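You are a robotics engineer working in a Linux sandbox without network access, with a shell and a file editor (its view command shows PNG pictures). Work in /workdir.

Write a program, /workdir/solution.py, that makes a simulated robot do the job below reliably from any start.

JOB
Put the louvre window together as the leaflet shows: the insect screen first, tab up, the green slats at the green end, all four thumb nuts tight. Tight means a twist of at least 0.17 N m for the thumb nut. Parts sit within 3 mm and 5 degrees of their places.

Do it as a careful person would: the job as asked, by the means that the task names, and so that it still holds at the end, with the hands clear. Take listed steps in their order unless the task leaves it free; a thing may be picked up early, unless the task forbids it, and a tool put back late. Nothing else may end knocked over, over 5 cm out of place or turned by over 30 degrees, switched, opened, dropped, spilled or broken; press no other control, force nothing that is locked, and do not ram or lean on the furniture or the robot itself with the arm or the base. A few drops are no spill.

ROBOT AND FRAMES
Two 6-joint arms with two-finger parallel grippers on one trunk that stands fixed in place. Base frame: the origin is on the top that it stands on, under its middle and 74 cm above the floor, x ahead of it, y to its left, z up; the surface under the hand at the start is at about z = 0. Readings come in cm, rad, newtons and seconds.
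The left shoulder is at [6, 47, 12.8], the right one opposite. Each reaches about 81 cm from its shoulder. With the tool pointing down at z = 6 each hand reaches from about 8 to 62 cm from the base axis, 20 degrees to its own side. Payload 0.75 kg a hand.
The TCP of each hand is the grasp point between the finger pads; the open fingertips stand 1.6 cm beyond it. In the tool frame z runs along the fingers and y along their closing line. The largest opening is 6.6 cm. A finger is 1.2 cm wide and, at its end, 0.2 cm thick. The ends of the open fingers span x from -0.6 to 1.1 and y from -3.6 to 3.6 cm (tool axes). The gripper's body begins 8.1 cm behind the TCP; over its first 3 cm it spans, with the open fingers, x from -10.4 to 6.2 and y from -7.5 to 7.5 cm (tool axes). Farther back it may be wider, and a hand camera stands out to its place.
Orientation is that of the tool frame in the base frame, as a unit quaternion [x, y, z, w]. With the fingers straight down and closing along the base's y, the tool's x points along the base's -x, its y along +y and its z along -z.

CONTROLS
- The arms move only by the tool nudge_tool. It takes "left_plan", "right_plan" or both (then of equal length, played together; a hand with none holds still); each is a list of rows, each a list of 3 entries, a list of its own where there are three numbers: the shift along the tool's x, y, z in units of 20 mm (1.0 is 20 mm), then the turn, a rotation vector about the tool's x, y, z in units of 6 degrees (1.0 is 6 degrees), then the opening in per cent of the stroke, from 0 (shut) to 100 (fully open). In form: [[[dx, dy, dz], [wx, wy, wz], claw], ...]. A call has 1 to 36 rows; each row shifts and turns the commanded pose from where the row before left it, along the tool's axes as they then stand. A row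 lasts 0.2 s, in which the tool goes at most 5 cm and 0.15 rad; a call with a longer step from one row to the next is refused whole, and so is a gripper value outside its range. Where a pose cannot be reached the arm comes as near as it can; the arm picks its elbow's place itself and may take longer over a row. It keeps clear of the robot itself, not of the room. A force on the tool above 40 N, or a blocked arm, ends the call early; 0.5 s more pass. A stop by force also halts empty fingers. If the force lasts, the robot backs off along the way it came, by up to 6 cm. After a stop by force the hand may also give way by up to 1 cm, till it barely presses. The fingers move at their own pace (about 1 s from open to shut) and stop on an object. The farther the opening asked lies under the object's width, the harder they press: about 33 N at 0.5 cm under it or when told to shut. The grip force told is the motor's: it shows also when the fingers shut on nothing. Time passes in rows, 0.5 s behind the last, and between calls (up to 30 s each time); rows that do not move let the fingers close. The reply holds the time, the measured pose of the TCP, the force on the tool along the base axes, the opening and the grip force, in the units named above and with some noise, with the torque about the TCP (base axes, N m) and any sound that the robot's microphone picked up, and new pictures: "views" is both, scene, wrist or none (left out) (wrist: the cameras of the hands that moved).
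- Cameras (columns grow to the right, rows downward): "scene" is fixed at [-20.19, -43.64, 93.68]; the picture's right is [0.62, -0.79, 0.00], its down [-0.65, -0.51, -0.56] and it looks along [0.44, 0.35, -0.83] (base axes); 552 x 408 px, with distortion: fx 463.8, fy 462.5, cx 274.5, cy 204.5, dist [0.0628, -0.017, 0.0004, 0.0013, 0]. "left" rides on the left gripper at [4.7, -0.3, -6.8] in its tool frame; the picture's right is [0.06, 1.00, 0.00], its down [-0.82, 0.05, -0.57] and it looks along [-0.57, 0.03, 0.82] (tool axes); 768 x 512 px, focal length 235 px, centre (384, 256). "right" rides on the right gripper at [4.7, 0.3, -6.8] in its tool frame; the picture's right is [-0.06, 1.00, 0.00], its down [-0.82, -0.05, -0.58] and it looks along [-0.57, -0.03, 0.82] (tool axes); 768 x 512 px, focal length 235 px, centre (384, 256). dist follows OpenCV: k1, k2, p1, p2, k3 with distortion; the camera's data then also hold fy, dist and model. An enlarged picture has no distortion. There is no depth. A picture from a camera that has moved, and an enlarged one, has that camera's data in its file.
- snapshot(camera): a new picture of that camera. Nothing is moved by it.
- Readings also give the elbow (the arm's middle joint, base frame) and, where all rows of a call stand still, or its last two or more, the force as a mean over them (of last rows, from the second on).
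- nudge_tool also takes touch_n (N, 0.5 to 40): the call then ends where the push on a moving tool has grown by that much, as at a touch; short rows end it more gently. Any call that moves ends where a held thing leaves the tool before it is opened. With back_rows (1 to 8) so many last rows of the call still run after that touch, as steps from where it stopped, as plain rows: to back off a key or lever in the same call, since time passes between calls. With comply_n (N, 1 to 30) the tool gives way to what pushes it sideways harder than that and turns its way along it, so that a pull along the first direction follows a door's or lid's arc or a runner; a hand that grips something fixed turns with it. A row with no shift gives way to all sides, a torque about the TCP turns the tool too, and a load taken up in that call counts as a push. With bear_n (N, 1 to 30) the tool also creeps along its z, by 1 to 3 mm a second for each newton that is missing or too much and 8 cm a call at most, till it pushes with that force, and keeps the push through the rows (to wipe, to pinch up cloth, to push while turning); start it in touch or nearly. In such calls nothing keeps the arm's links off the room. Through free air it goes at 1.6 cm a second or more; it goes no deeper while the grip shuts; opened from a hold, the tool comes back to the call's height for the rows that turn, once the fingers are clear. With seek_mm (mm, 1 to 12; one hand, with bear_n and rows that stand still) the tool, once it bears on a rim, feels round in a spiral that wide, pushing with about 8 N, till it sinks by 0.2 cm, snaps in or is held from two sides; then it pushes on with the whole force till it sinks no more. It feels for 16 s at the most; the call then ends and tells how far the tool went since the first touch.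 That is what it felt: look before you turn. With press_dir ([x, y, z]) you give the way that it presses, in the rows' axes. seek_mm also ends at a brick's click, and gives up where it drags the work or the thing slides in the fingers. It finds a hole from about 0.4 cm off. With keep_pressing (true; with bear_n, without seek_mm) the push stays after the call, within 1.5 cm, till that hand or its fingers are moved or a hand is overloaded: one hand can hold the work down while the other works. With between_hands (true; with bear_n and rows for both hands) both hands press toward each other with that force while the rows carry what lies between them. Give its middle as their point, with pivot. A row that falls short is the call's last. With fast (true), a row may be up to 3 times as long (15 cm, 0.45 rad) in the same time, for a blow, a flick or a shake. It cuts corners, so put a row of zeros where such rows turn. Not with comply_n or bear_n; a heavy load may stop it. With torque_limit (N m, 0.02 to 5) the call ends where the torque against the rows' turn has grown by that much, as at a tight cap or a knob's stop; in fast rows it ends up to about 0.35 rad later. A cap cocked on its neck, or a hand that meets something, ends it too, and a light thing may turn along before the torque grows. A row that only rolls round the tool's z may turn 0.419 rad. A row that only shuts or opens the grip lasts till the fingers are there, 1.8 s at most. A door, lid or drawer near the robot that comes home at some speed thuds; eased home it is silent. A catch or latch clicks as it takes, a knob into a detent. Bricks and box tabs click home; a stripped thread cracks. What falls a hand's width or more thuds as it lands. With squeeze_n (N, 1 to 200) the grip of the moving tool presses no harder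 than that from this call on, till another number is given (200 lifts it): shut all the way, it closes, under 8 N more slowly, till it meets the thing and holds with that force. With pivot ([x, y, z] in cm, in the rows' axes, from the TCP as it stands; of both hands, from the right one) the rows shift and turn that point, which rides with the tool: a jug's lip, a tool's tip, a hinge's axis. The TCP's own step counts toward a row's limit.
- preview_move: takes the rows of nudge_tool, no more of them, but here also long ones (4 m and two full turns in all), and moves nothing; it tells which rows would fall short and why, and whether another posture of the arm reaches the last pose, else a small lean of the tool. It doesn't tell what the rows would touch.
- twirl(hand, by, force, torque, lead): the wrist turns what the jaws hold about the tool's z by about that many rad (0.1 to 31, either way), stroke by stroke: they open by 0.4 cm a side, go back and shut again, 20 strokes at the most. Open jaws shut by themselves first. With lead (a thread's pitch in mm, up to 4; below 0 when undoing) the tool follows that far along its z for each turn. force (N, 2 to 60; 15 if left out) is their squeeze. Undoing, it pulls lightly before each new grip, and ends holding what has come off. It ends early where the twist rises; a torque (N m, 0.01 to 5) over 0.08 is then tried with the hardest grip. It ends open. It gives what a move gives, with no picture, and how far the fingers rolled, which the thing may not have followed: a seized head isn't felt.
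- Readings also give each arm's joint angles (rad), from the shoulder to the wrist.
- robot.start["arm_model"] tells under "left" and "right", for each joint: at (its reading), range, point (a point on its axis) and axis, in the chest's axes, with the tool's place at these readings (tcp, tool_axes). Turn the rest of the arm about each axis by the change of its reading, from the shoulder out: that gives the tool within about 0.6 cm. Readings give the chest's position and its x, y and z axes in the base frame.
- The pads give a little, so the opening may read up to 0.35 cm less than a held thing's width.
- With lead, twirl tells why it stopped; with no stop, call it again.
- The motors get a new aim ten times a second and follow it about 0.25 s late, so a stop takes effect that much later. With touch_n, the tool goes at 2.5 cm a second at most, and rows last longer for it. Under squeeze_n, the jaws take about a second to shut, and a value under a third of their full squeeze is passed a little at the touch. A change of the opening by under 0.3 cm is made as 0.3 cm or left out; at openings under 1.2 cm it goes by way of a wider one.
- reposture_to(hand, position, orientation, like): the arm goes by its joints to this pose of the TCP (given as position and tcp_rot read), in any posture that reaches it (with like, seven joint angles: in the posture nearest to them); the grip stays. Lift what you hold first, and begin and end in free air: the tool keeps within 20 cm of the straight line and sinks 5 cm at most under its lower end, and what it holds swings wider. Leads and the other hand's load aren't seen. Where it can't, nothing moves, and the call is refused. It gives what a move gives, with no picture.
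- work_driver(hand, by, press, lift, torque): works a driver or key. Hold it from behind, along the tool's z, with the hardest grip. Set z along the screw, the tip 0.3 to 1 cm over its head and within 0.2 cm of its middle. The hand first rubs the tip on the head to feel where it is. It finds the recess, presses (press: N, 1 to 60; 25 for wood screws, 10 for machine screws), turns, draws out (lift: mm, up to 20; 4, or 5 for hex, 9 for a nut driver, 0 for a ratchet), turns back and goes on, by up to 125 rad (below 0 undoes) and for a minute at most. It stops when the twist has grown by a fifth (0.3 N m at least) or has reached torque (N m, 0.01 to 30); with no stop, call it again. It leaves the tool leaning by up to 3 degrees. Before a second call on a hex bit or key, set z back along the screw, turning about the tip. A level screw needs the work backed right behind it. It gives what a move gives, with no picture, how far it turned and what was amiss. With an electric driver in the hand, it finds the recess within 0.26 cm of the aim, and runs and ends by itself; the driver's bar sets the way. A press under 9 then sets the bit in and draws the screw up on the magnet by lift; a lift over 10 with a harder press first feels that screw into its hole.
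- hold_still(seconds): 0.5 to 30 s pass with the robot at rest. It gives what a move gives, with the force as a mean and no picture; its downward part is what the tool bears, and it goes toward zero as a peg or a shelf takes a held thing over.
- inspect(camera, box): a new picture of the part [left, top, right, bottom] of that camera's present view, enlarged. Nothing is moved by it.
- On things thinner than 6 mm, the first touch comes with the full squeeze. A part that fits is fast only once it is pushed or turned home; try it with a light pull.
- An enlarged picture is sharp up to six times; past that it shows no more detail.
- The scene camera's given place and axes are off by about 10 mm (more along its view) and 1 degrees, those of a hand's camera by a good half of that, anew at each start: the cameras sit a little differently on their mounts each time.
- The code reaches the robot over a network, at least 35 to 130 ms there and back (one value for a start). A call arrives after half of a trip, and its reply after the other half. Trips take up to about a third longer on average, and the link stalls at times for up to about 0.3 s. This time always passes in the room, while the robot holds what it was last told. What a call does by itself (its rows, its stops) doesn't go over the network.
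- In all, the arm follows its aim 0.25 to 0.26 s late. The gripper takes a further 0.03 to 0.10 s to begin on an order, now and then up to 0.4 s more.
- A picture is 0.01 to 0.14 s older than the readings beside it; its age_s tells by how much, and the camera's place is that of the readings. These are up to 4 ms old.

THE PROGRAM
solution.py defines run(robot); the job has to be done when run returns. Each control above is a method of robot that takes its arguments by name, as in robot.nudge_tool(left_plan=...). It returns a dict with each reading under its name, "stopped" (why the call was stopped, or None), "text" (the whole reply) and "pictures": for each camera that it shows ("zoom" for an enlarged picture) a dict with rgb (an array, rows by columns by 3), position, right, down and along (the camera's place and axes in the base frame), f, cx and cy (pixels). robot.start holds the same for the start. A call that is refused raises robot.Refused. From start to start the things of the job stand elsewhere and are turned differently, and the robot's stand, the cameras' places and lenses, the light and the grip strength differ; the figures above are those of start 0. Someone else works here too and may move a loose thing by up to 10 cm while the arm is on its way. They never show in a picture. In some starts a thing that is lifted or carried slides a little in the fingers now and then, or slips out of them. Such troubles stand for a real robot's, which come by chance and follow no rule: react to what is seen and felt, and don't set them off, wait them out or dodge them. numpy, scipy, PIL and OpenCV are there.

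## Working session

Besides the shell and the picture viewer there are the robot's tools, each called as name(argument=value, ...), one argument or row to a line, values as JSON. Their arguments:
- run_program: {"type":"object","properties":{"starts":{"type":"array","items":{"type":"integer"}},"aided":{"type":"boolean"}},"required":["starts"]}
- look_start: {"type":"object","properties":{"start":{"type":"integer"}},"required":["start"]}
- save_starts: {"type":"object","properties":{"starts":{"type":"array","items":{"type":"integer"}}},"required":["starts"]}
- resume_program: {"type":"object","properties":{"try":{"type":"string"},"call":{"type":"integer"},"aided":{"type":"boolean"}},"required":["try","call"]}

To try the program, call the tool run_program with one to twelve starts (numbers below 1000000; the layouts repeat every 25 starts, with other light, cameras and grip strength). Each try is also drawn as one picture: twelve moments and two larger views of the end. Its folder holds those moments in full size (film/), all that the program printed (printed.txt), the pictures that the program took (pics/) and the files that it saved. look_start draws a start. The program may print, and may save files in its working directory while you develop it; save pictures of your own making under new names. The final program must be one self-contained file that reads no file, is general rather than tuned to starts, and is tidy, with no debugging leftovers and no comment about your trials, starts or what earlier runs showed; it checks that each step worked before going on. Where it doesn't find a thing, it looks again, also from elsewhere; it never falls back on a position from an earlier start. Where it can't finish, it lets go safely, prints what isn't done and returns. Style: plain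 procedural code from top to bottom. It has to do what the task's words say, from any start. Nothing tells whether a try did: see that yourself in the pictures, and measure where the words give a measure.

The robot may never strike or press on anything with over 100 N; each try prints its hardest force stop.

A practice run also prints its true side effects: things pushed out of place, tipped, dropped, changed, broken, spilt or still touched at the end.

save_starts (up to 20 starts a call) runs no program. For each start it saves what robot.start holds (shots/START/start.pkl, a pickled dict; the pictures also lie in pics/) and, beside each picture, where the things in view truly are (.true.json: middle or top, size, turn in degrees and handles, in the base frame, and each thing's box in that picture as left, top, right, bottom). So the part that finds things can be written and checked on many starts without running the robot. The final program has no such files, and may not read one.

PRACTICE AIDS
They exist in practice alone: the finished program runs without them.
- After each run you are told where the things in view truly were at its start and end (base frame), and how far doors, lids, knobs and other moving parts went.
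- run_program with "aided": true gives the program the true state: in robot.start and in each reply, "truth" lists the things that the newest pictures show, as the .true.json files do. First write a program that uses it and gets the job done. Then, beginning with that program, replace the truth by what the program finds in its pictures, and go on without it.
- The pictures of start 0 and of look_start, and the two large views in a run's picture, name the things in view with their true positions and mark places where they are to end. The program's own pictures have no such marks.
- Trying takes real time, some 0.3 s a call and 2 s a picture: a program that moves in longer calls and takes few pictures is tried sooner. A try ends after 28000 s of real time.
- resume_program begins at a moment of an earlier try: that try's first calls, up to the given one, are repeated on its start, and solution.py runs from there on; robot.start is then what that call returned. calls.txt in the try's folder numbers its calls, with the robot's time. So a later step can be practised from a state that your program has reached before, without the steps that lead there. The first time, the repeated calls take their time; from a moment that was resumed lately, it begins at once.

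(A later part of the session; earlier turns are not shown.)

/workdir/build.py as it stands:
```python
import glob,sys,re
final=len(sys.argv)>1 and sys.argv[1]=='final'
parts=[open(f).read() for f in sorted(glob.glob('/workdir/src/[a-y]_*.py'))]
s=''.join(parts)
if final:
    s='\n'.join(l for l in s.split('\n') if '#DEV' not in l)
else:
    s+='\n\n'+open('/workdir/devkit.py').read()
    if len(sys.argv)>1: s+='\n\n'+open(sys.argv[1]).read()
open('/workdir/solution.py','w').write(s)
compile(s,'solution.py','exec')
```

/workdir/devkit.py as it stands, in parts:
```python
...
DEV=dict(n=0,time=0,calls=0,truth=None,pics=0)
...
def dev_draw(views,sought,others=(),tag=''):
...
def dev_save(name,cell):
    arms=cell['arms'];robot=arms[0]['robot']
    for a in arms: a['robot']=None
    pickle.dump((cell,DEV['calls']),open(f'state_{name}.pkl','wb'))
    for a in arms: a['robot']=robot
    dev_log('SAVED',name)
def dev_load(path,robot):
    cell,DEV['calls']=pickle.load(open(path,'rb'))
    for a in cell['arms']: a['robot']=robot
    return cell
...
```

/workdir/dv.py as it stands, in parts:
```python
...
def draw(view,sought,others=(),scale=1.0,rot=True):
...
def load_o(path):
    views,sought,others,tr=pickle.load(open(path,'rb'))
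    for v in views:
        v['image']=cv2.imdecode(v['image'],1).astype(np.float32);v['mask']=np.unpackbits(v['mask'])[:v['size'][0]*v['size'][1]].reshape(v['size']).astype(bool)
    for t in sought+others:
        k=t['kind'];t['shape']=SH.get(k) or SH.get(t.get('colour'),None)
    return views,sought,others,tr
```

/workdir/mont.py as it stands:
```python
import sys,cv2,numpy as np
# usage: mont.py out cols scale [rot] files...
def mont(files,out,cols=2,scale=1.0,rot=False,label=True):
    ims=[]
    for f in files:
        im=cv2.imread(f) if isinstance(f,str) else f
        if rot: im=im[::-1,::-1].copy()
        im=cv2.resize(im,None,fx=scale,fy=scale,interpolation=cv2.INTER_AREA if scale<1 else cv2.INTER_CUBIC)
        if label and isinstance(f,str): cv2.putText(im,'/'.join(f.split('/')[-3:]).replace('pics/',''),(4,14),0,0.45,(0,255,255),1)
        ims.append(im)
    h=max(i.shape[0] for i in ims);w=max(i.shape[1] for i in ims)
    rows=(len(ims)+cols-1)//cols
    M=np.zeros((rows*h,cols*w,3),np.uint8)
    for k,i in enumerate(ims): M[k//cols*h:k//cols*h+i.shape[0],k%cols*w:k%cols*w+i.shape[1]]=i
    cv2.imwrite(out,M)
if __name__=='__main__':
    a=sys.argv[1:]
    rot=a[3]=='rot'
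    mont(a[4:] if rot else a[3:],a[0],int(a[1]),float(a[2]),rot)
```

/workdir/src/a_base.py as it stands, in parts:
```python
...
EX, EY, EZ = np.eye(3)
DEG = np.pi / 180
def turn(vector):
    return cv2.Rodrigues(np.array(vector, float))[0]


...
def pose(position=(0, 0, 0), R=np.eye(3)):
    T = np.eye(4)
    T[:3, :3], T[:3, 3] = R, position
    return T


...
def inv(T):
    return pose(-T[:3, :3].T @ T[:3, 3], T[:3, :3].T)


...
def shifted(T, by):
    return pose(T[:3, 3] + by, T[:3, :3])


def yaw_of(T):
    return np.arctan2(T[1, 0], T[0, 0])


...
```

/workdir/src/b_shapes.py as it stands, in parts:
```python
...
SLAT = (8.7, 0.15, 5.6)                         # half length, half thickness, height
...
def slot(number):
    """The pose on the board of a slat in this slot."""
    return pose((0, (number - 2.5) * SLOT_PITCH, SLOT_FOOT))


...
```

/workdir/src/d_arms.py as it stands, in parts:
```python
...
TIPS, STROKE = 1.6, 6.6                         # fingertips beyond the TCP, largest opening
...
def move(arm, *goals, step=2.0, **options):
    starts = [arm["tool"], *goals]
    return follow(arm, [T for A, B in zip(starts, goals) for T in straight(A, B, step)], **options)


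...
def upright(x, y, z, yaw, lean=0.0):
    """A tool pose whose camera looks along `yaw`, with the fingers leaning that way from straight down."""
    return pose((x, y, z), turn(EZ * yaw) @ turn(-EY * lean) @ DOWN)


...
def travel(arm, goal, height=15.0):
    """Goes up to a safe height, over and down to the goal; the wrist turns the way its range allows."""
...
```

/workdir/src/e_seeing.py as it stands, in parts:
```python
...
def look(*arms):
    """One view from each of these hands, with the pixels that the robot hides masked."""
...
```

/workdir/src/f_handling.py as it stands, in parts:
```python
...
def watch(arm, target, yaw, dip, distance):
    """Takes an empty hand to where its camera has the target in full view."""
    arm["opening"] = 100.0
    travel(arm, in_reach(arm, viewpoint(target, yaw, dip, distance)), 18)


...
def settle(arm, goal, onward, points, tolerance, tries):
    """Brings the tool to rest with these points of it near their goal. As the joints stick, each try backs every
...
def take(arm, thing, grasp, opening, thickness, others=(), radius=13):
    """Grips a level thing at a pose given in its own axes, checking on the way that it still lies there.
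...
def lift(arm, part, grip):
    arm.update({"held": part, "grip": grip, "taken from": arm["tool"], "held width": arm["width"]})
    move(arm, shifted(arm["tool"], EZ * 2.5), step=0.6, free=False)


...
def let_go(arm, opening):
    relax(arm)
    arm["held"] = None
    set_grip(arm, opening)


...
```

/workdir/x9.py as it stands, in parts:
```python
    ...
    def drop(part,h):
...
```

```bash
cd /workdir && cat > t2.py <<'E'
from dv import *
ims=[]
fs=sorted(glob.glob('runs/035_start5/o/*drop.pkl'))
for f,i in ((fs[3],0),(fs[5],0),(fs[5],1),(fs[5],2)):
    v,s,o,tr=load_o(f)
    im=draw(v[i],[],[],2)[380:900,400:1140]
    ims.append(cv2.resize(im,(600,420),interpolation=cv2.INTER_AREA))
cv2.imwrite('v/a.png',np.vstack([np.hstack(ims[:2]),np.hstack(ims[2:])]))
s=pickle.load(open('shots/0/start.pkl','rb'))
print(np.array(s['arm_model']['left']['range']).T, np.array(s['arm_model']['right']['range']).T)
print(np.array(s['arm_model']['left']['axis']).round(2).tolist(),np.array(s['arm_model']['left']['point']).round(1).tolist())
E
python3 t2.py; grep -h STOP runs/035_start9/log.txt | cut -c1-200 | head -3
```

```text
[[-3.05 -1.82  0.    0.03 -3.05 -1.83 -3.05]
 [ 3.05  1.22  0.    3.11  3.05  2.2   3.05]] [[-3.05 -1.82  0.    0.03 -3.05 -1.83 -3.05]
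 [ 3.05  1.22  0.    3.11  3.05  2.2   3.05]]
[[0.0, 0.0, -1.0], [0.64, 0.77, 0.0], [0.0, 0.0, 0.0], [0.64, 0.77, 0.0], [-0.76, 0.64, -0.06], [0.64, 0.77, 0.0], [0.01, -0.01, 1.0]] [[6.0, 47.0, -4.8], [6.0, 47.0, 0.0], [6.0, 47.0, 0.0], [12.6, 41.5, 29.4], [27.9, 28.7, 30.7], [35.5, 22.3, 31.3], [35.4, 22.3, 20.8]]
 109  224.3 STOP left stopped in row 8 (left hand): the force on the tool passed its limit at 47 N (the readings are from after the stop); the commanded pose is now the measured one
 118  238.3 STOP left stopped in row 7 (left hand): the force on the tool passed its limit at 52 N (the readings are from after the stop); the commanded pose is now the measured one
 127  252.1 STOP left stopped in row 8 (left hand): the force on the tool passed its limit at 62 N (the readings are from after the stop); the commanded pose is now the measured one
```

View /workdir/v/a.png

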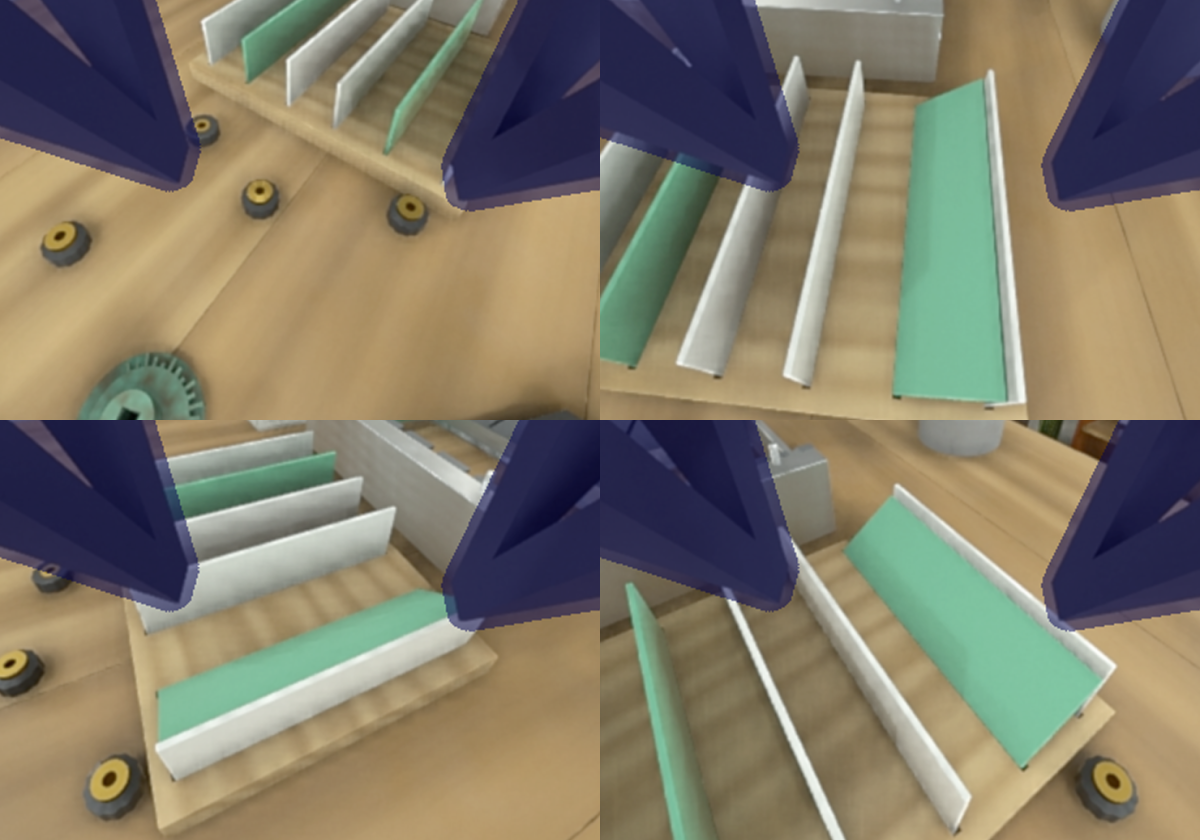

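```bash
cd /workdir && ls v | head -50 | tr '\n' ' '; ls runs/00[1-4]*/pics | head -40 | tr '\n' ' '; grep -l inspect runs/*/calls.txt | head
```

```text
a.png b.png m.png s004.png s005.png s006.png s007.png s008.png s009.png s011.png s012.png s013.png s014.png s015.png s018.png s019.png s020.png s023.png s024.png s025.png s028.png s029.png s030.png s031.png s033.png s037.png s038.png s039.png s040.png s042.png s049.png s050.png s052.png s053.png runs/002_start1/pics: 000_left.json 000_left.png 000_right.json 000_right.png 000_scene.json 000_scene.png  runs/004_start0/pics: 000_left.json 000_left.png 000_right.json 000_right.png 000_scene.json 000_scene.png 001_zoom.json 001_zoom.png 002_zoom.json 002_zoom.png 003_zoom.json 003_zoom.png 004_zoom.json 004_zoom.png 005_zoom.json 005_zoom.png 006_zoom.json 006_zoom.png 007_zoom.json 007_zoom.png 008_zoom.json 008_zoom.png runs/004_start0/calls.txt
runs/006_start0/calls.txt
runs/008_start0/calls.txt
runs/009_start0/calls.txt
runs/021_start0/calls.txt
runs/022_start0/calls.txt
runs/023_start0/calls.txt
runs/024_start0/calls.txt
```

```bash
cd /workdir && python3 mont.py v/a.png 4 0.4 runs/004_start0/pics/00[1-8]_zoom.png
```

```text
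(no output)
```

View /workdir/v/a.png

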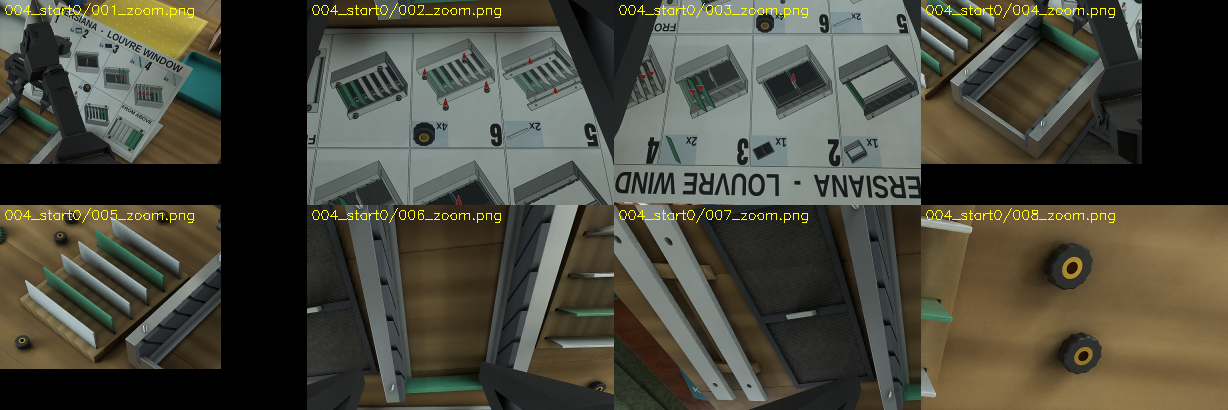

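```bash
cd /workdir && grep SAVED runs/034_start8/log.txt | tr '\n' ';'; cat >> devkit.py <<'E'

def dev_slat_truth(near,name='slat'):
    ts=[t for t in DEV['truth'] if t['name'].endswith(name)]
    t=min(ts,key=lambda t:np.hypot(*(np.array(t['centre'][:2])-near[:2]))-10*(t['tilt']>8))
    return t['centre'],t['yaw'],t['tilt'],t['foot_top_z']
E
cat > x9.py <<'E'
def run(robot):
    cell=dev_load('/workdir/runs/034_start8/state_slat0.pkl',robot)
    (left,right),frame,rack=cell['arms'],cell['frame'],cell['rack']
    slat=rack['slats'][0]
    grasp = slot(slat["number"]) @ upright(0, 0, SLAT[2] + 0.6, 0)
    lift(left, slat, take(left, rack, grasp, 2.4, 2 * SLAT[1], [frame]) @ slot(slat["number"]))
    T0=rack['seen']@slot(slat['number'])
    move(left,T0@pose(EZ*1.4,turn(EX*12*DEG))@inv(left['grip']),step=0.6,free=False)
    let_go(left,2.4)
    move(left,shifted(left['tool'],EZ*8))
    watch(left,T0[:3,3],-90*DEG,60*DEG,25)
    dev_draw(look(left),[])
    print(dev_slat_truth(T0[:3,3]),T0[:3,3])
    dev_save('lean',cell)
    # leaning pose by geometry
    L=T0@pose((0,0,1.2),turn(EX*52*DEG))
    slat['T']=L
    press=L@pose((-1,0.15,2.6))
    left['opening']=0
    tool=lambda p:upright(*p[:2],p[2]+TIPS,yaw_of(T0))
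    p=press[:3,3]
    travel(left,tool(p+EZ*4))
    settle(left,tool(p+EZ*0.6),-EZ,np.zeros((1,3)),(0.2,0.2,0.2),3)
    def go(p):
        r=move(left,tool(p),step=0.4,free=False)
        dev_draw(look(left),[])
        print((left['tool'][:3,3]-EZ*TIPS-p).round(2),r['left_ft_force'],dev_slat_truth(T0[:3,3]))
    p=p-EZ*0.3; go(p)
    p=p+L[:3,2]*0.9; go(p)
    for k in range(3):
        p=p-L[:3,0]*2.5; go(p)
    go(p+EZ*5)
    dev_save('dragged',cell)
E
python3 build.py x9.py
```

```text
  42  102.0 SAVED cal;  78  173.6 SAVED screen;  95  214.1 SAVED slat0; 118  261.8 SAVED slat1; 142  310.3 SAVED slat2; 164  352.8 SAVED slat3; 188  401.4 SAVED slat4; 210  444.5 SAVED slat5; 236  499.7 SAVED strip1; 264  556.0 SAVED strip-1; 293  618.5 SAVED strips; 302  632.1 SAVED nut0; 381  797.7 SAVED nut1; 475  996.0 SAVED nut2; 571 1202.7 SAVED nut3;
```

resume_program(
  try="034_start8",
  call=95,
  aided=true,
)

```text
start 8: the program ran to its end; ended at 264 s after 31 calls; force stops 0; side effects: none; picture: runs/036_start8/film.png
truly, at the start (base frame, cm): louvre frame middle [36.0, -3.7, 4.4], turned -92.0 degrees; insect screen middle [35.5, -24.9, 1.0], turned -91.0 degrees; white slat middle [16.7, 22.2, 3.3], turned -97.0 degrees; white slat middle [25.0, 21.1, 3.3], turned -97.0 degrees; white slat middle [29.2, 20.6, 3.3], turned -97.0 degrees; white slat middle [37.5, 19.6, 3.3], turned -97.0 degrees; green slat middle [20.8, 21.6, 3.3], turned -97.0 degrees; green slat middle [33.3, 20.1, 3.3], turned -97.0 degrees; cover strip middle [35.0, -38.8, 1.6], turned -93.0 degrees; cover strip middle [34.7, -45.0, 1.6], turned -93.0 degrees; thumb nut middle [6.6, 22.7, 0.8], turned -9.0 degrees; thumb nut middle [19.8, 35.6, 0.8], turned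 -54.0 degrees; thumb nut middle [44.7, 27.6, 0.8], turned -111.0 degrees; thumb nut middle [50.2, 34.3, 0.8], turned 85.0 degrees; slat board middle [27.1, 20.9, 0.9], turned -97.0 degrees; leaflet middle [67.1, -12.3, 13.3], turned -105.0 degrees
truly, at the end (base frame, cm): louvre frame middle [24.5, -6.4, 4.4], turned 179.0 degrees; insect screen middle [24.6, -6.6, 1.5], turned 179.0 degrees; white slat middle [16.6, 22.2, 3.3], turned -97.0 degrees; white slat middle [25.0, 21.1, 3.3], turned -97.0 degrees; white slat middle [29.2, 20.6, 3.3], turned -97.0 degrees; white slat middle [37.5, 19.6, 3.3], turned -97.0 degrees; green slat middle [20.9, 21.7, 3.3], turned -97.0 degrees; green slat middle [33.3, 20.1, 3.3], turned -97.0 degrees; cover strip middle [35.0, -38.8, 1.6], turned -93.0 degrees; cover strip middle [34.7, -45.0, 1.6], turned -93.0 degrees; thumb nut middle [6.6, 22.7, 0.8], turned -9.0 degrees; thumb nut middle [19.8, 35.6, 0.8], turned -54.0 degrees; thumb nut middle [44.7, 27.6, 0.8], turned -111.0 degrees; thumb nut middle [50.2, 34.3, 0.8], turned 85.0 degrees; slat board middle [27.1, 20.9, 0.9], turned -97.0 degrees; strip rest middle [34.8, -41.9, 0.6], turned -93.0 degrees
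([20.9, 21.7, 3.3], -97.0, 0, [0.5, 6.1]) [21.07 21.48  0.45]
[-0.03 -0.07 -0.07] [-0.7, -0.7, 2.1] ([20.9, 21.7, 3.3], -97.0, 0, [0.5, 6.1])
[-0.    0.11 -0.16] [2.3, -3.6, -2.2] ([20.9, 21.7, 3.3], -97.0, 0, [0.5, 6.1])
[-0.07 -0.01 -0.13] [1.7, -3.4, -1.2] ([20.9, 21.7, 3.3], -97.0, 0, [0.5, 6.1])
[-0.05 -0.12 -0.08] [1.3, -3.4, -0.4] ([20.9, 21.7, 3.3], -97.0, 0, [0.5, 6.1])
[-0.04  0.06 -0.06] [2.5, -3.5, -1.7] ([20.9, 21.7, 3.3], -97.0, 0, [0.5, 6.1])
[ 0.04 -0.05  0.08] [0.3, 0.9, -2.2] ([20.9, 21.7, 3.3], -97.0, 0, [0.5, 6.1])
```

```bash
cd /workdir && sed -i 's/T0@pose(EZ\*1.4,turn(EX\*12\*DEG))@inv(left\[.grip.\]),step/T0@pose((0,-0.5,1.7),turn(EX*14*DEG))@inv(left["grip"]),step/' x9.py && python3 build.py x9.py && grep -n "14\*DEG" solution.py | cut -c1-80
```

```text
1435:    move(left,T0@pose((0,-0.5,1.7),turn(EX*14*DEG))@inv(left["grip"]),step=
```

resume_program(
  try="034_start8",
  call=95,
  aided=true,
)

```text
start 8: the program ran to its end; ended at 265 s after 31 calls; force stops 0; side effects: none; picture: runs/037_start8/film.png
truly, at the start (base frame, cm): louvre frame middle [36.0, -3.7, 4.4], turned -92.0 degrees; insect screen middle [35.5, -24.9, 1.0], turned -91.0 degrees; white slat middle [16.7, 22.2, 3.3], turned -97.0 degrees; white slat middle [25.0, 21.1, 3.3], turned -97.0 degrees; white slat middle [29.2, 20.6, 3.3], turned -97.0 degrees; white slat middle [37.5, 19.6, 3.3], turned -97.0 degrees; green slat middle [20.8, 21.6, 3.3], turned -97.0 degrees; green slat middle [33.3, 20.1, 3.3], turned -97.0 degrees; cover strip middle [35.0, -38.8, 1.6], turned -93.0 degrees; cover strip middle [34.7, -45.0, 1.6], turned -93.0 degrees; thumb nut middle [6.6, 22.7, 0.8], turned -9.0 degrees; thumb nut middle [19.8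, 35.6, 0.8], turned -54.0 degrees; thumb nut middle [44.7, 27.6, 0.8], turned -111.0 degrees; thumb nut middle [50.2, 34.3, 0.8], turned 85.0 degrees; slat board middle [27.1, 20.9, 0.9], turned -97.0 degrees; leaflet middle [67.1, -12.3, 13.3], turned -105.0 degrees
truly, at the end (base frame, cm): louvre frame middle [24.5, -6.4, 4.4], turned 179.0 degrees; insect screen middle [24.6, -6.6, 1.5], turned 179.0 degrees; white slat middle [16.2, 22.6, 3.3], turned -98.0 degrees; white slat middle [24.7, 21.5, 3.3], turned -98.0 degrees; white slat middle [28.9, 20.9, 3.3], turned -98.0 degrees; white slat middle [37.2, 19.7, 3.3], turned -98.0 degrees; green slat middle [18.5, 22.4, 3.4], turned -98.0 degrees; green slat middle [33.1, 20.3, 3.3], turned -98.0 degrees; cover strip middle [35.0, -38.8, 1.6], turned -93.0 degrees; cover strip middle [34.7, -45.0, 1.6], turned -93.0 degrees; thumb nut middle [6.6, 22.7, 0.8], turned -9.0 degrees; thumb nut middle [19.8, 35.6, 0.8], turned -54.0 degrees; thumb nut middle [44.7, 27.6, 0.8], turned -111.0 degrees; thumb nut middle [50.2, 34.3, 0.8], turned 85.0 degrees; slat board middle [26.8, 21.2, 0.9], turned -98.0 degrees; strip rest middle [34.8, -41.9, 0.6], turned -93.0 degrees
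([18.8, 22.0, 3.5], -97.0, 53, [1.7, 5.3]) [21.06 21.47  0.44]
[ 0.27 -0.23  0.29] [2.9, 1.3, 10.5] ([18.7, 22.0, 3.4], -97.0, 53, [1.6, 5.2])
[ 0.33 -0.14  0.16] [7.0, -4.1, 0.8] ([18.6, 22.0, 3.4], -97.0, 53, [1.6, 5.2])
[ 0.13 -0.18  0.29] [3.9, -5.8, 2.4] ([18.6, 22.2, 3.4], -97.0, 53, [1.6, 5.2])
[ 0.23 -0.39  0.21] [4.9, -5.4, 2.3] ([18.5, 22.3, 3.4], -98.0, 53, [1.6, 5.2])
[ 0.25 -0.14  0.19] [4.1, -5.3, 3.1] ([18.5, 22.4, 3.4], -98.0, 53, [1.6, 5.2])
[ 0.08 -0.14  0.11] [0.4, 0.7, -2.0] ([18.5, 22.4, 3.4], -98.0, 52, [1.6, 5.3])
```

```bash
cd /workdir && wc -l src/*.py devkit.py build.py && cat src/a_base.py src/b_shapes.py
```

```text
   61 src/a_base.py
  168 src/b_shapes.py
  205 src/c_vision.py
  253 src/d_arms.py
  150 src/e_seeing.py
  219 src/f_handling.py
  252 src/g_steps.py
   62 src/h_run.py
   53 devkit.py
   11 build.py
 1434 total
import cv2
import numpy as np
from scipy.optimize import least_squares
from scipy.spatial.transform import Rotation

# ---------------------------------------------------------------- geometry (cm, rad)

EX, EY, EZ = np.eye(3)
DEG = np.pi / 180


def turn(vector):
    return cv2.Rodrigues(np.array(vector, float))[0]


def rotvec(R):
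    return Rotation.from_matrix(R).as_rotvec()


def pose(position=(0, 0, 0), R=np.eye(3)):
    T = np.eye(4)
    T[:3, :3], T[:3, 3] = R, position
    return T


def flat(x, y, yaw, z=0.0):
    return pose((x, y, z), turn(EZ * yaw))


def inv(T):
    return pose(-T[:3, :3].T @ T[:3, 3], T[:3, :3].T)


def apply(T, points):
    return np.asarray(points, float) @ T[:3, :3].T + T[:3, 3]


def shifted(T, by):
    return pose(T[:3, 3] + by, T[:3, :3])


def yaw_of(T):
    return np.arctan2(T[1, 0], T[0, 0])


def wrap(angle):
    return (angle + np.pi) % (2 * np.pi) - np.pi


def unit(v):
    return v / np.maximum(np.linalg.norm(v, axis=-1, keepdims=True), 1e-9)


def gap(A, B):
    """Distance and angle between two poses."""
    return np.linalg.norm(A[:3, 3] - B[:3, 3]), np.linalg.norm(rotvec(A[:3, :3].T @ B[:3, :3]))


def between(A, B, share):
    R = A[:3, :3] @ turn(rotvec(A[:3, :3].T @ B[:3, :3]) * share)
    return pose(A[:3, 3] + (B[:3, 3] - A[:3, 3]) * share, R)


# ---------------------------------------------------------------- shapes of the parts

# An edge is sought as a step in one of these colour mixes; ANY takes a step of any colour.
ANY, BRIGHT, DARK, GREEN, GREY, BRASS = range(6)
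MIXES = np.array([[0, 0, 0], [.1, .3, .6], [-.5, -.3, -.2], [-1.2, 1.2, 0], [-1, 0, 1.3], [1, .3, -1]])

FRAME_L, FRAME_W, FRAME_H = 13.3, 11.0, 7.2     # half length, half width, height; +x is the green end
BAR_IN, LINER_IN, LINER_FOOT = 8.8, 8.0, 2.3
RAIL_IN, RAIL_H, LEDGE_IN, LEDGE_H = 12.5, 4.45, 7.0, 0.5
STUD_X, STUD_Y, STUD_TOP = 10.0, 9.5, 8.8
GROOVE_PITCH, GROOVE_SLOPE, GROOVE_HALF = 3.9, 50 * DEG, 0.19
GROOVE_END = np.array([11.57, 0, 2.73])         # the bottom of the groove next to the green end
GROOVE_DOWN = np.array([np.cos(GROOVE_SLOPE), 0, -np.sin(GROOVE_SLOPE)])
GROOVE_UP = np.array([np.sin(GROOVE_SLOPE), 0, np.cos(GROOVE_SLOPE)])
MOUTH = (-4.25, -3.3)                           # its lips along the frame, from its bottom
SLAT = (8.7, 0.15, 5.6)                         # half length, half thickness, height
BOARD_HALF, BOARD_H, SLOT_PITCH, SLOT_FOOT = (9.7, 12.2), 1.8, 4.2, 0.5
STRIP, STRIP_REST = (13.3, 1.55, 0.8), 1.2
SCREEN_L, SCREEN_W, SCREEN_H, SCREEN_RIM = 12.35, 7.85, 0.5, 1.0
TAB_HALF, TAB_TOP = (0.3, 2.0), 1.9
NUT_R, NUT_H, NUT_RING, HUB_H = 1.22, 1.6, 0.62, 0.45
PITCH, TIGHT = 0.1 / (2 * np.pi), 0.17          # the thread's cm a radian; N m


def line(a, b, faces, inside, mix, outline=False, step=0.5):
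    """Sample rows of an edge: place, direction, two face normals, the side that the mix is high on."""
    a, b = np.array(a, float), np.array(b, float)
    count = max(1, round(np.linalg.norm(b - a) / step))
    places = a + np.outer((np.arange(count) + 0.5) / count, b - a)
    rest = np.concatenate([unit(b - a), faces[0], faces[-1], inside, [mix, outline]])
    return np.hstack([places, np.tile(rest, (count, 1))])


def prism(corners, low, high, mix, step=0.5):
    """The outline edges of an upright prism with corners in counter-clockwise order."""
    corners = [np.array([x, y, 0.0]) for x, y in corners]
    rows = []
    for before, a, b in zip(np.roll(corners, 1, 0), corners, np.roll(corners, -1, 0)):
        out, last = unit(np.cross(b - a, EZ)), unit(np.cross(a - before, EZ))
        rows += [line(a + EZ * high, b + EZ * high, [out, EZ], -out - EZ, mix, True, step),
                 line(a + EZ * low, b + EZ * low, [out, -EZ], EZ - out, mix, True, step),
                 line(a + EZ * low, a + EZ * high, [out, last], -out - last, mix, True, step)]
    return rows


def oblong(half_x, half_y, x=0.0, y=0.0):
    return [(x + half_x, y + half_y), (x - half_x, y + half_y), (x - half_x, y - half_y), (x + half_x, y - half_y)]


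def circle(radius, count, x=0.0, y=0.0):
    return [(x + radius * np.cos(a), y + radius * np.sin(a)) for a in np.arange(count) * 2 * np.pi / count]


def painted(corners, z, mix, sign=1, step=0.5):
    """The border of a level patch, with the mix high inside it (or outside, for sign -1)."""
    corners = [np.array([x, y, z]) for x, y in corners]
    return [line(a, b, [EZ], sign * np.cross(EZ, b - a), mix, False, step)
            for a, b in zip(corners, np.roll(corners, -1, 0))]


def shape(edges, boxes):
    """Edges to look for, and boxes (low corner, high corner) that hide what is behind them."""
    return {"edges": np.vstack(edges), "boxes": np.sort(np.array(boxes, float), axis=1)}


def frame_shape():
    L, W, H = FRAME_L, FRAME_W, FRAME_H
    edges, boxes = [], []
    for s in (1, -1):
        side, bar, liner = s * EY, s * BAR_IN, s * LINER_IN
        boxes += [[(-L, liner, 0), (L, s * W, H)], [(-L, s * LEDGE_IN, 0), (L, liner, LEDGE_H)],
                  [(s * RAIL_IN, -LINER_IN, 0), (s * L, LINER_IN, RAIL_H)]]
        edges += [line((-L, s * W, H), (L, s * W, H), [EZ, side], -side, ANY),
                  line((-L, bar, H), (L, bar, H), [EZ], side, BRIGHT),
                  line((-L, s * W, 0), (L, s * W, 0), [side], EZ, ANY, step=1.5),
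                  line((-RAIL_IN, liner, LINER_FOOT), (RAIL_IN, liner, LINER_FOOT), [-side], EZ, DARK, step=1),
                  line((-RAIL_IN, s * LEDGE_IN, LEDGE_H), (RAIL_IN, s * LEDGE_IN, LEDGE_H), [EZ], side, GREY, step=1)]
        for e in (1, -1):
            end = e * EX
            edges += [line((e * L, bar, H), (e * L, s * W, H), [EZ, end], -end, ANY, step=0.25),
                      line((e * L, liner, H), (e * L, bar, H), [EZ, end], -end, ANY, True, 0.25),
                      line((e * L, s * W, 0), (e * L, s * W, H), [side, end], -end - side, ANY, True),
                      line((e * L, liner, RAIL_H), (e * L, liner, H), [-side, end], side - end, ANY, True)]
            edges += prism(circle(0.29, 8, e * STUD_X, s * STUD_Y), H + 0.2, STUD_TOP - 0.1, ANY, 0.35)[2::3]
        lip = L
        for k in range(6):
            foot = GROOVE_END + (-k * GROOVE_PITCH, liner, 0)
            for w in (1, -1):
                wall = foot + w * GROOVE_HALF * GROOVE_UP
                edges.append(line(wall, wall - 5.2 * GROOVE_DOWN, [-side], -w * GROOVE_UP, DARK, step=0.7))
            x = foot[0] + MOUTH[1]
            edges += [line((x, liner, H), (x, bar, H), [EZ], EX, ANY, step=0.25),
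                      line((x, liner, H), (lip, liner, H), [EZ, -side], side, ANY)]
            lip = foot[0] + MOUTH[0]
    for e, mix in ((1, GREEN), (-1, GREY)):
        for x, face in ((e * L, e * EX), (e * RAIL_IN, -e * EX)):
            edges.append(line((x, -LINER_IN, RAIL_H), (x, LINER_IN, RAIL_H), [EZ, face], -face - EZ, mix, True))
    edges += [line((L, -LINER_IN, 0), (L, LINER_IN, 0), [EX], EZ, GREEN, step=1)]
    return shape(edges, boxes)


def screen_shape():
    edges = prism(oblong(SCREEN_L, SCREEN_W), 0, SCREEN_H, ANY)
    edges += prism(oblong(*TAB_HALF), SCREEN_H, TAB_TOP, BRIGHT, 0.25)
    edges += [line((e * TAB_HALF[0], -TAB_HALF[1], SCREEN_H), (e * TAB_HALF[0], TAB_HALF[1], SCREEN_H),
                   [e * EX], EZ, BRIGHT, step=0.25) for e in (1, -1)]
    return shape(edges, [[(-SCREEN_L, -SCREEN_W, 0), (SCREEN_L, SCREEN_W, SCREEN_H)],
                         [(-TAB_HALF[0], -TAB_HALF[1], 0), (*TAB_HALF, TAB_TOP)]])


def slat_shape(mix):
    x, y, z = SLAT
    return shape(prism(oblong(x, y), 0, z, mix, 0.4), [[(-x, -y, 0), SLAT]])


def rack_shape(slats):
    """The board with these slats standing in it."""
    (x, y, z), standing = SLAT, {slat["number"]: slat["mix"] for slat in slats}
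    edges, boxes = painted(oblong(*BOARD_HALF), BOARD_H, ANY, step=0.8), [[(-BOARD_HALF[0], -BOARD_HALF[1], 0), (*BOARD_HALF, BOARD_H)]]
    for number in range(6):
        across = slot(number)[1, 3]
        if number in standing:
            edges += prism(oblong(x, y, 0, across), BOARD_H, SLOT_FOOT + z, standing[number], 0.5)[::3]
            edges += prism(oblong(x, y, 0, across), BOARD_H, SLOT_FOOT + z, ANY, 0.5)[2::3]
            boxes.append([(-x, across - y, BOARD_H), (x, across + y, SLOT_FOOT + z)])
        else:
            edges += painted(oblong(x + 0.2, y + 0.05, 0, across), BOARD_H, DARK, step=1.0)
    return shape(edges, boxes)


def slot(number):
    """The pose on the board of a slat in this slot."""
    return pose((0, (number - 2.5) * SLOT_PITCH, SLOT_FOOT))


def strip_shape():
    x, y, z = STRIP
    edges = prism(oblong(x, y), 0, z, BRIGHT, 0.4)
    for e in (1, -1):
        edges += painted(circle(0.41, 10, e * STUD_X), z, DARK)
    return shape(edges, [[(-x, -y, 0), STRIP]])


def nut_shape():
    edges = prism(circle(NUT_R, 20), HUB_H, NUT_H - 0.08, DARK)
    edges += painted(circle(NUT_RING, 20), NUT_H, BRASS)
    return shape(edges, [[(-x, -y, HUB_H), (x, y, NUT_H)] for x, y in ((0.85, 0.85), (1.15, 0.45), (0.45, 1.15))])


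# One finger, with y counted outward from its tip's inner face: the edges of its outline, and convex pieces.
FINGER_EDGES = [((0.73, 0.23, 1.6), (1.55, 1.94, -2.36), EY), ((0.6, -0.03, 1.6), (-0.23, -0.03, 1.6), -EY),
                ((-0.23, -0.03, 1.6), (-2.36, 0.57, -4.34), -EY)]
FINGER_PIECES = [
    [(0.6, -0.03, 1.6), (-0.23, -0.03, 1.6), (0.73, 0.23, 1.6), (1.74, 0.45, -3.3), (1.74, 2.35, -3.3),
     (-2.9, 0.7, -5.8), (-2.9, 2.5, -5.8), (1.3, 0.7, -6), (1.3, 2.5, -6)],
    [(x, y, z) for y in (0.55, 2.5) for x, z in ((1.2, -3.3), (1.95, -4.1), (2.3, -4.8), (2.3, -5.5), (2, -6.1), (0, -6))],
    [(x, y, z) for x in (-2.2, 2) for y in (0.65, 2.5) for z in (-5.9, -8.1)]]


def finger_shape(width):
    edges = []
    for side in (1, -1):
        for a, b, out in FINGER_EDGES:
            a, b = [(np.array(end) + EY * width / 2) * (1, side, 1) for end in (a, b)]
            edges += [line(a, b, [EX - EZ], -side * out, mix, step=0.07 if a[2] == b[2] else 0.25) for mix in (DARK, GREY)]
    return {"edges": np.vstack(edges), "boxes": []}
```

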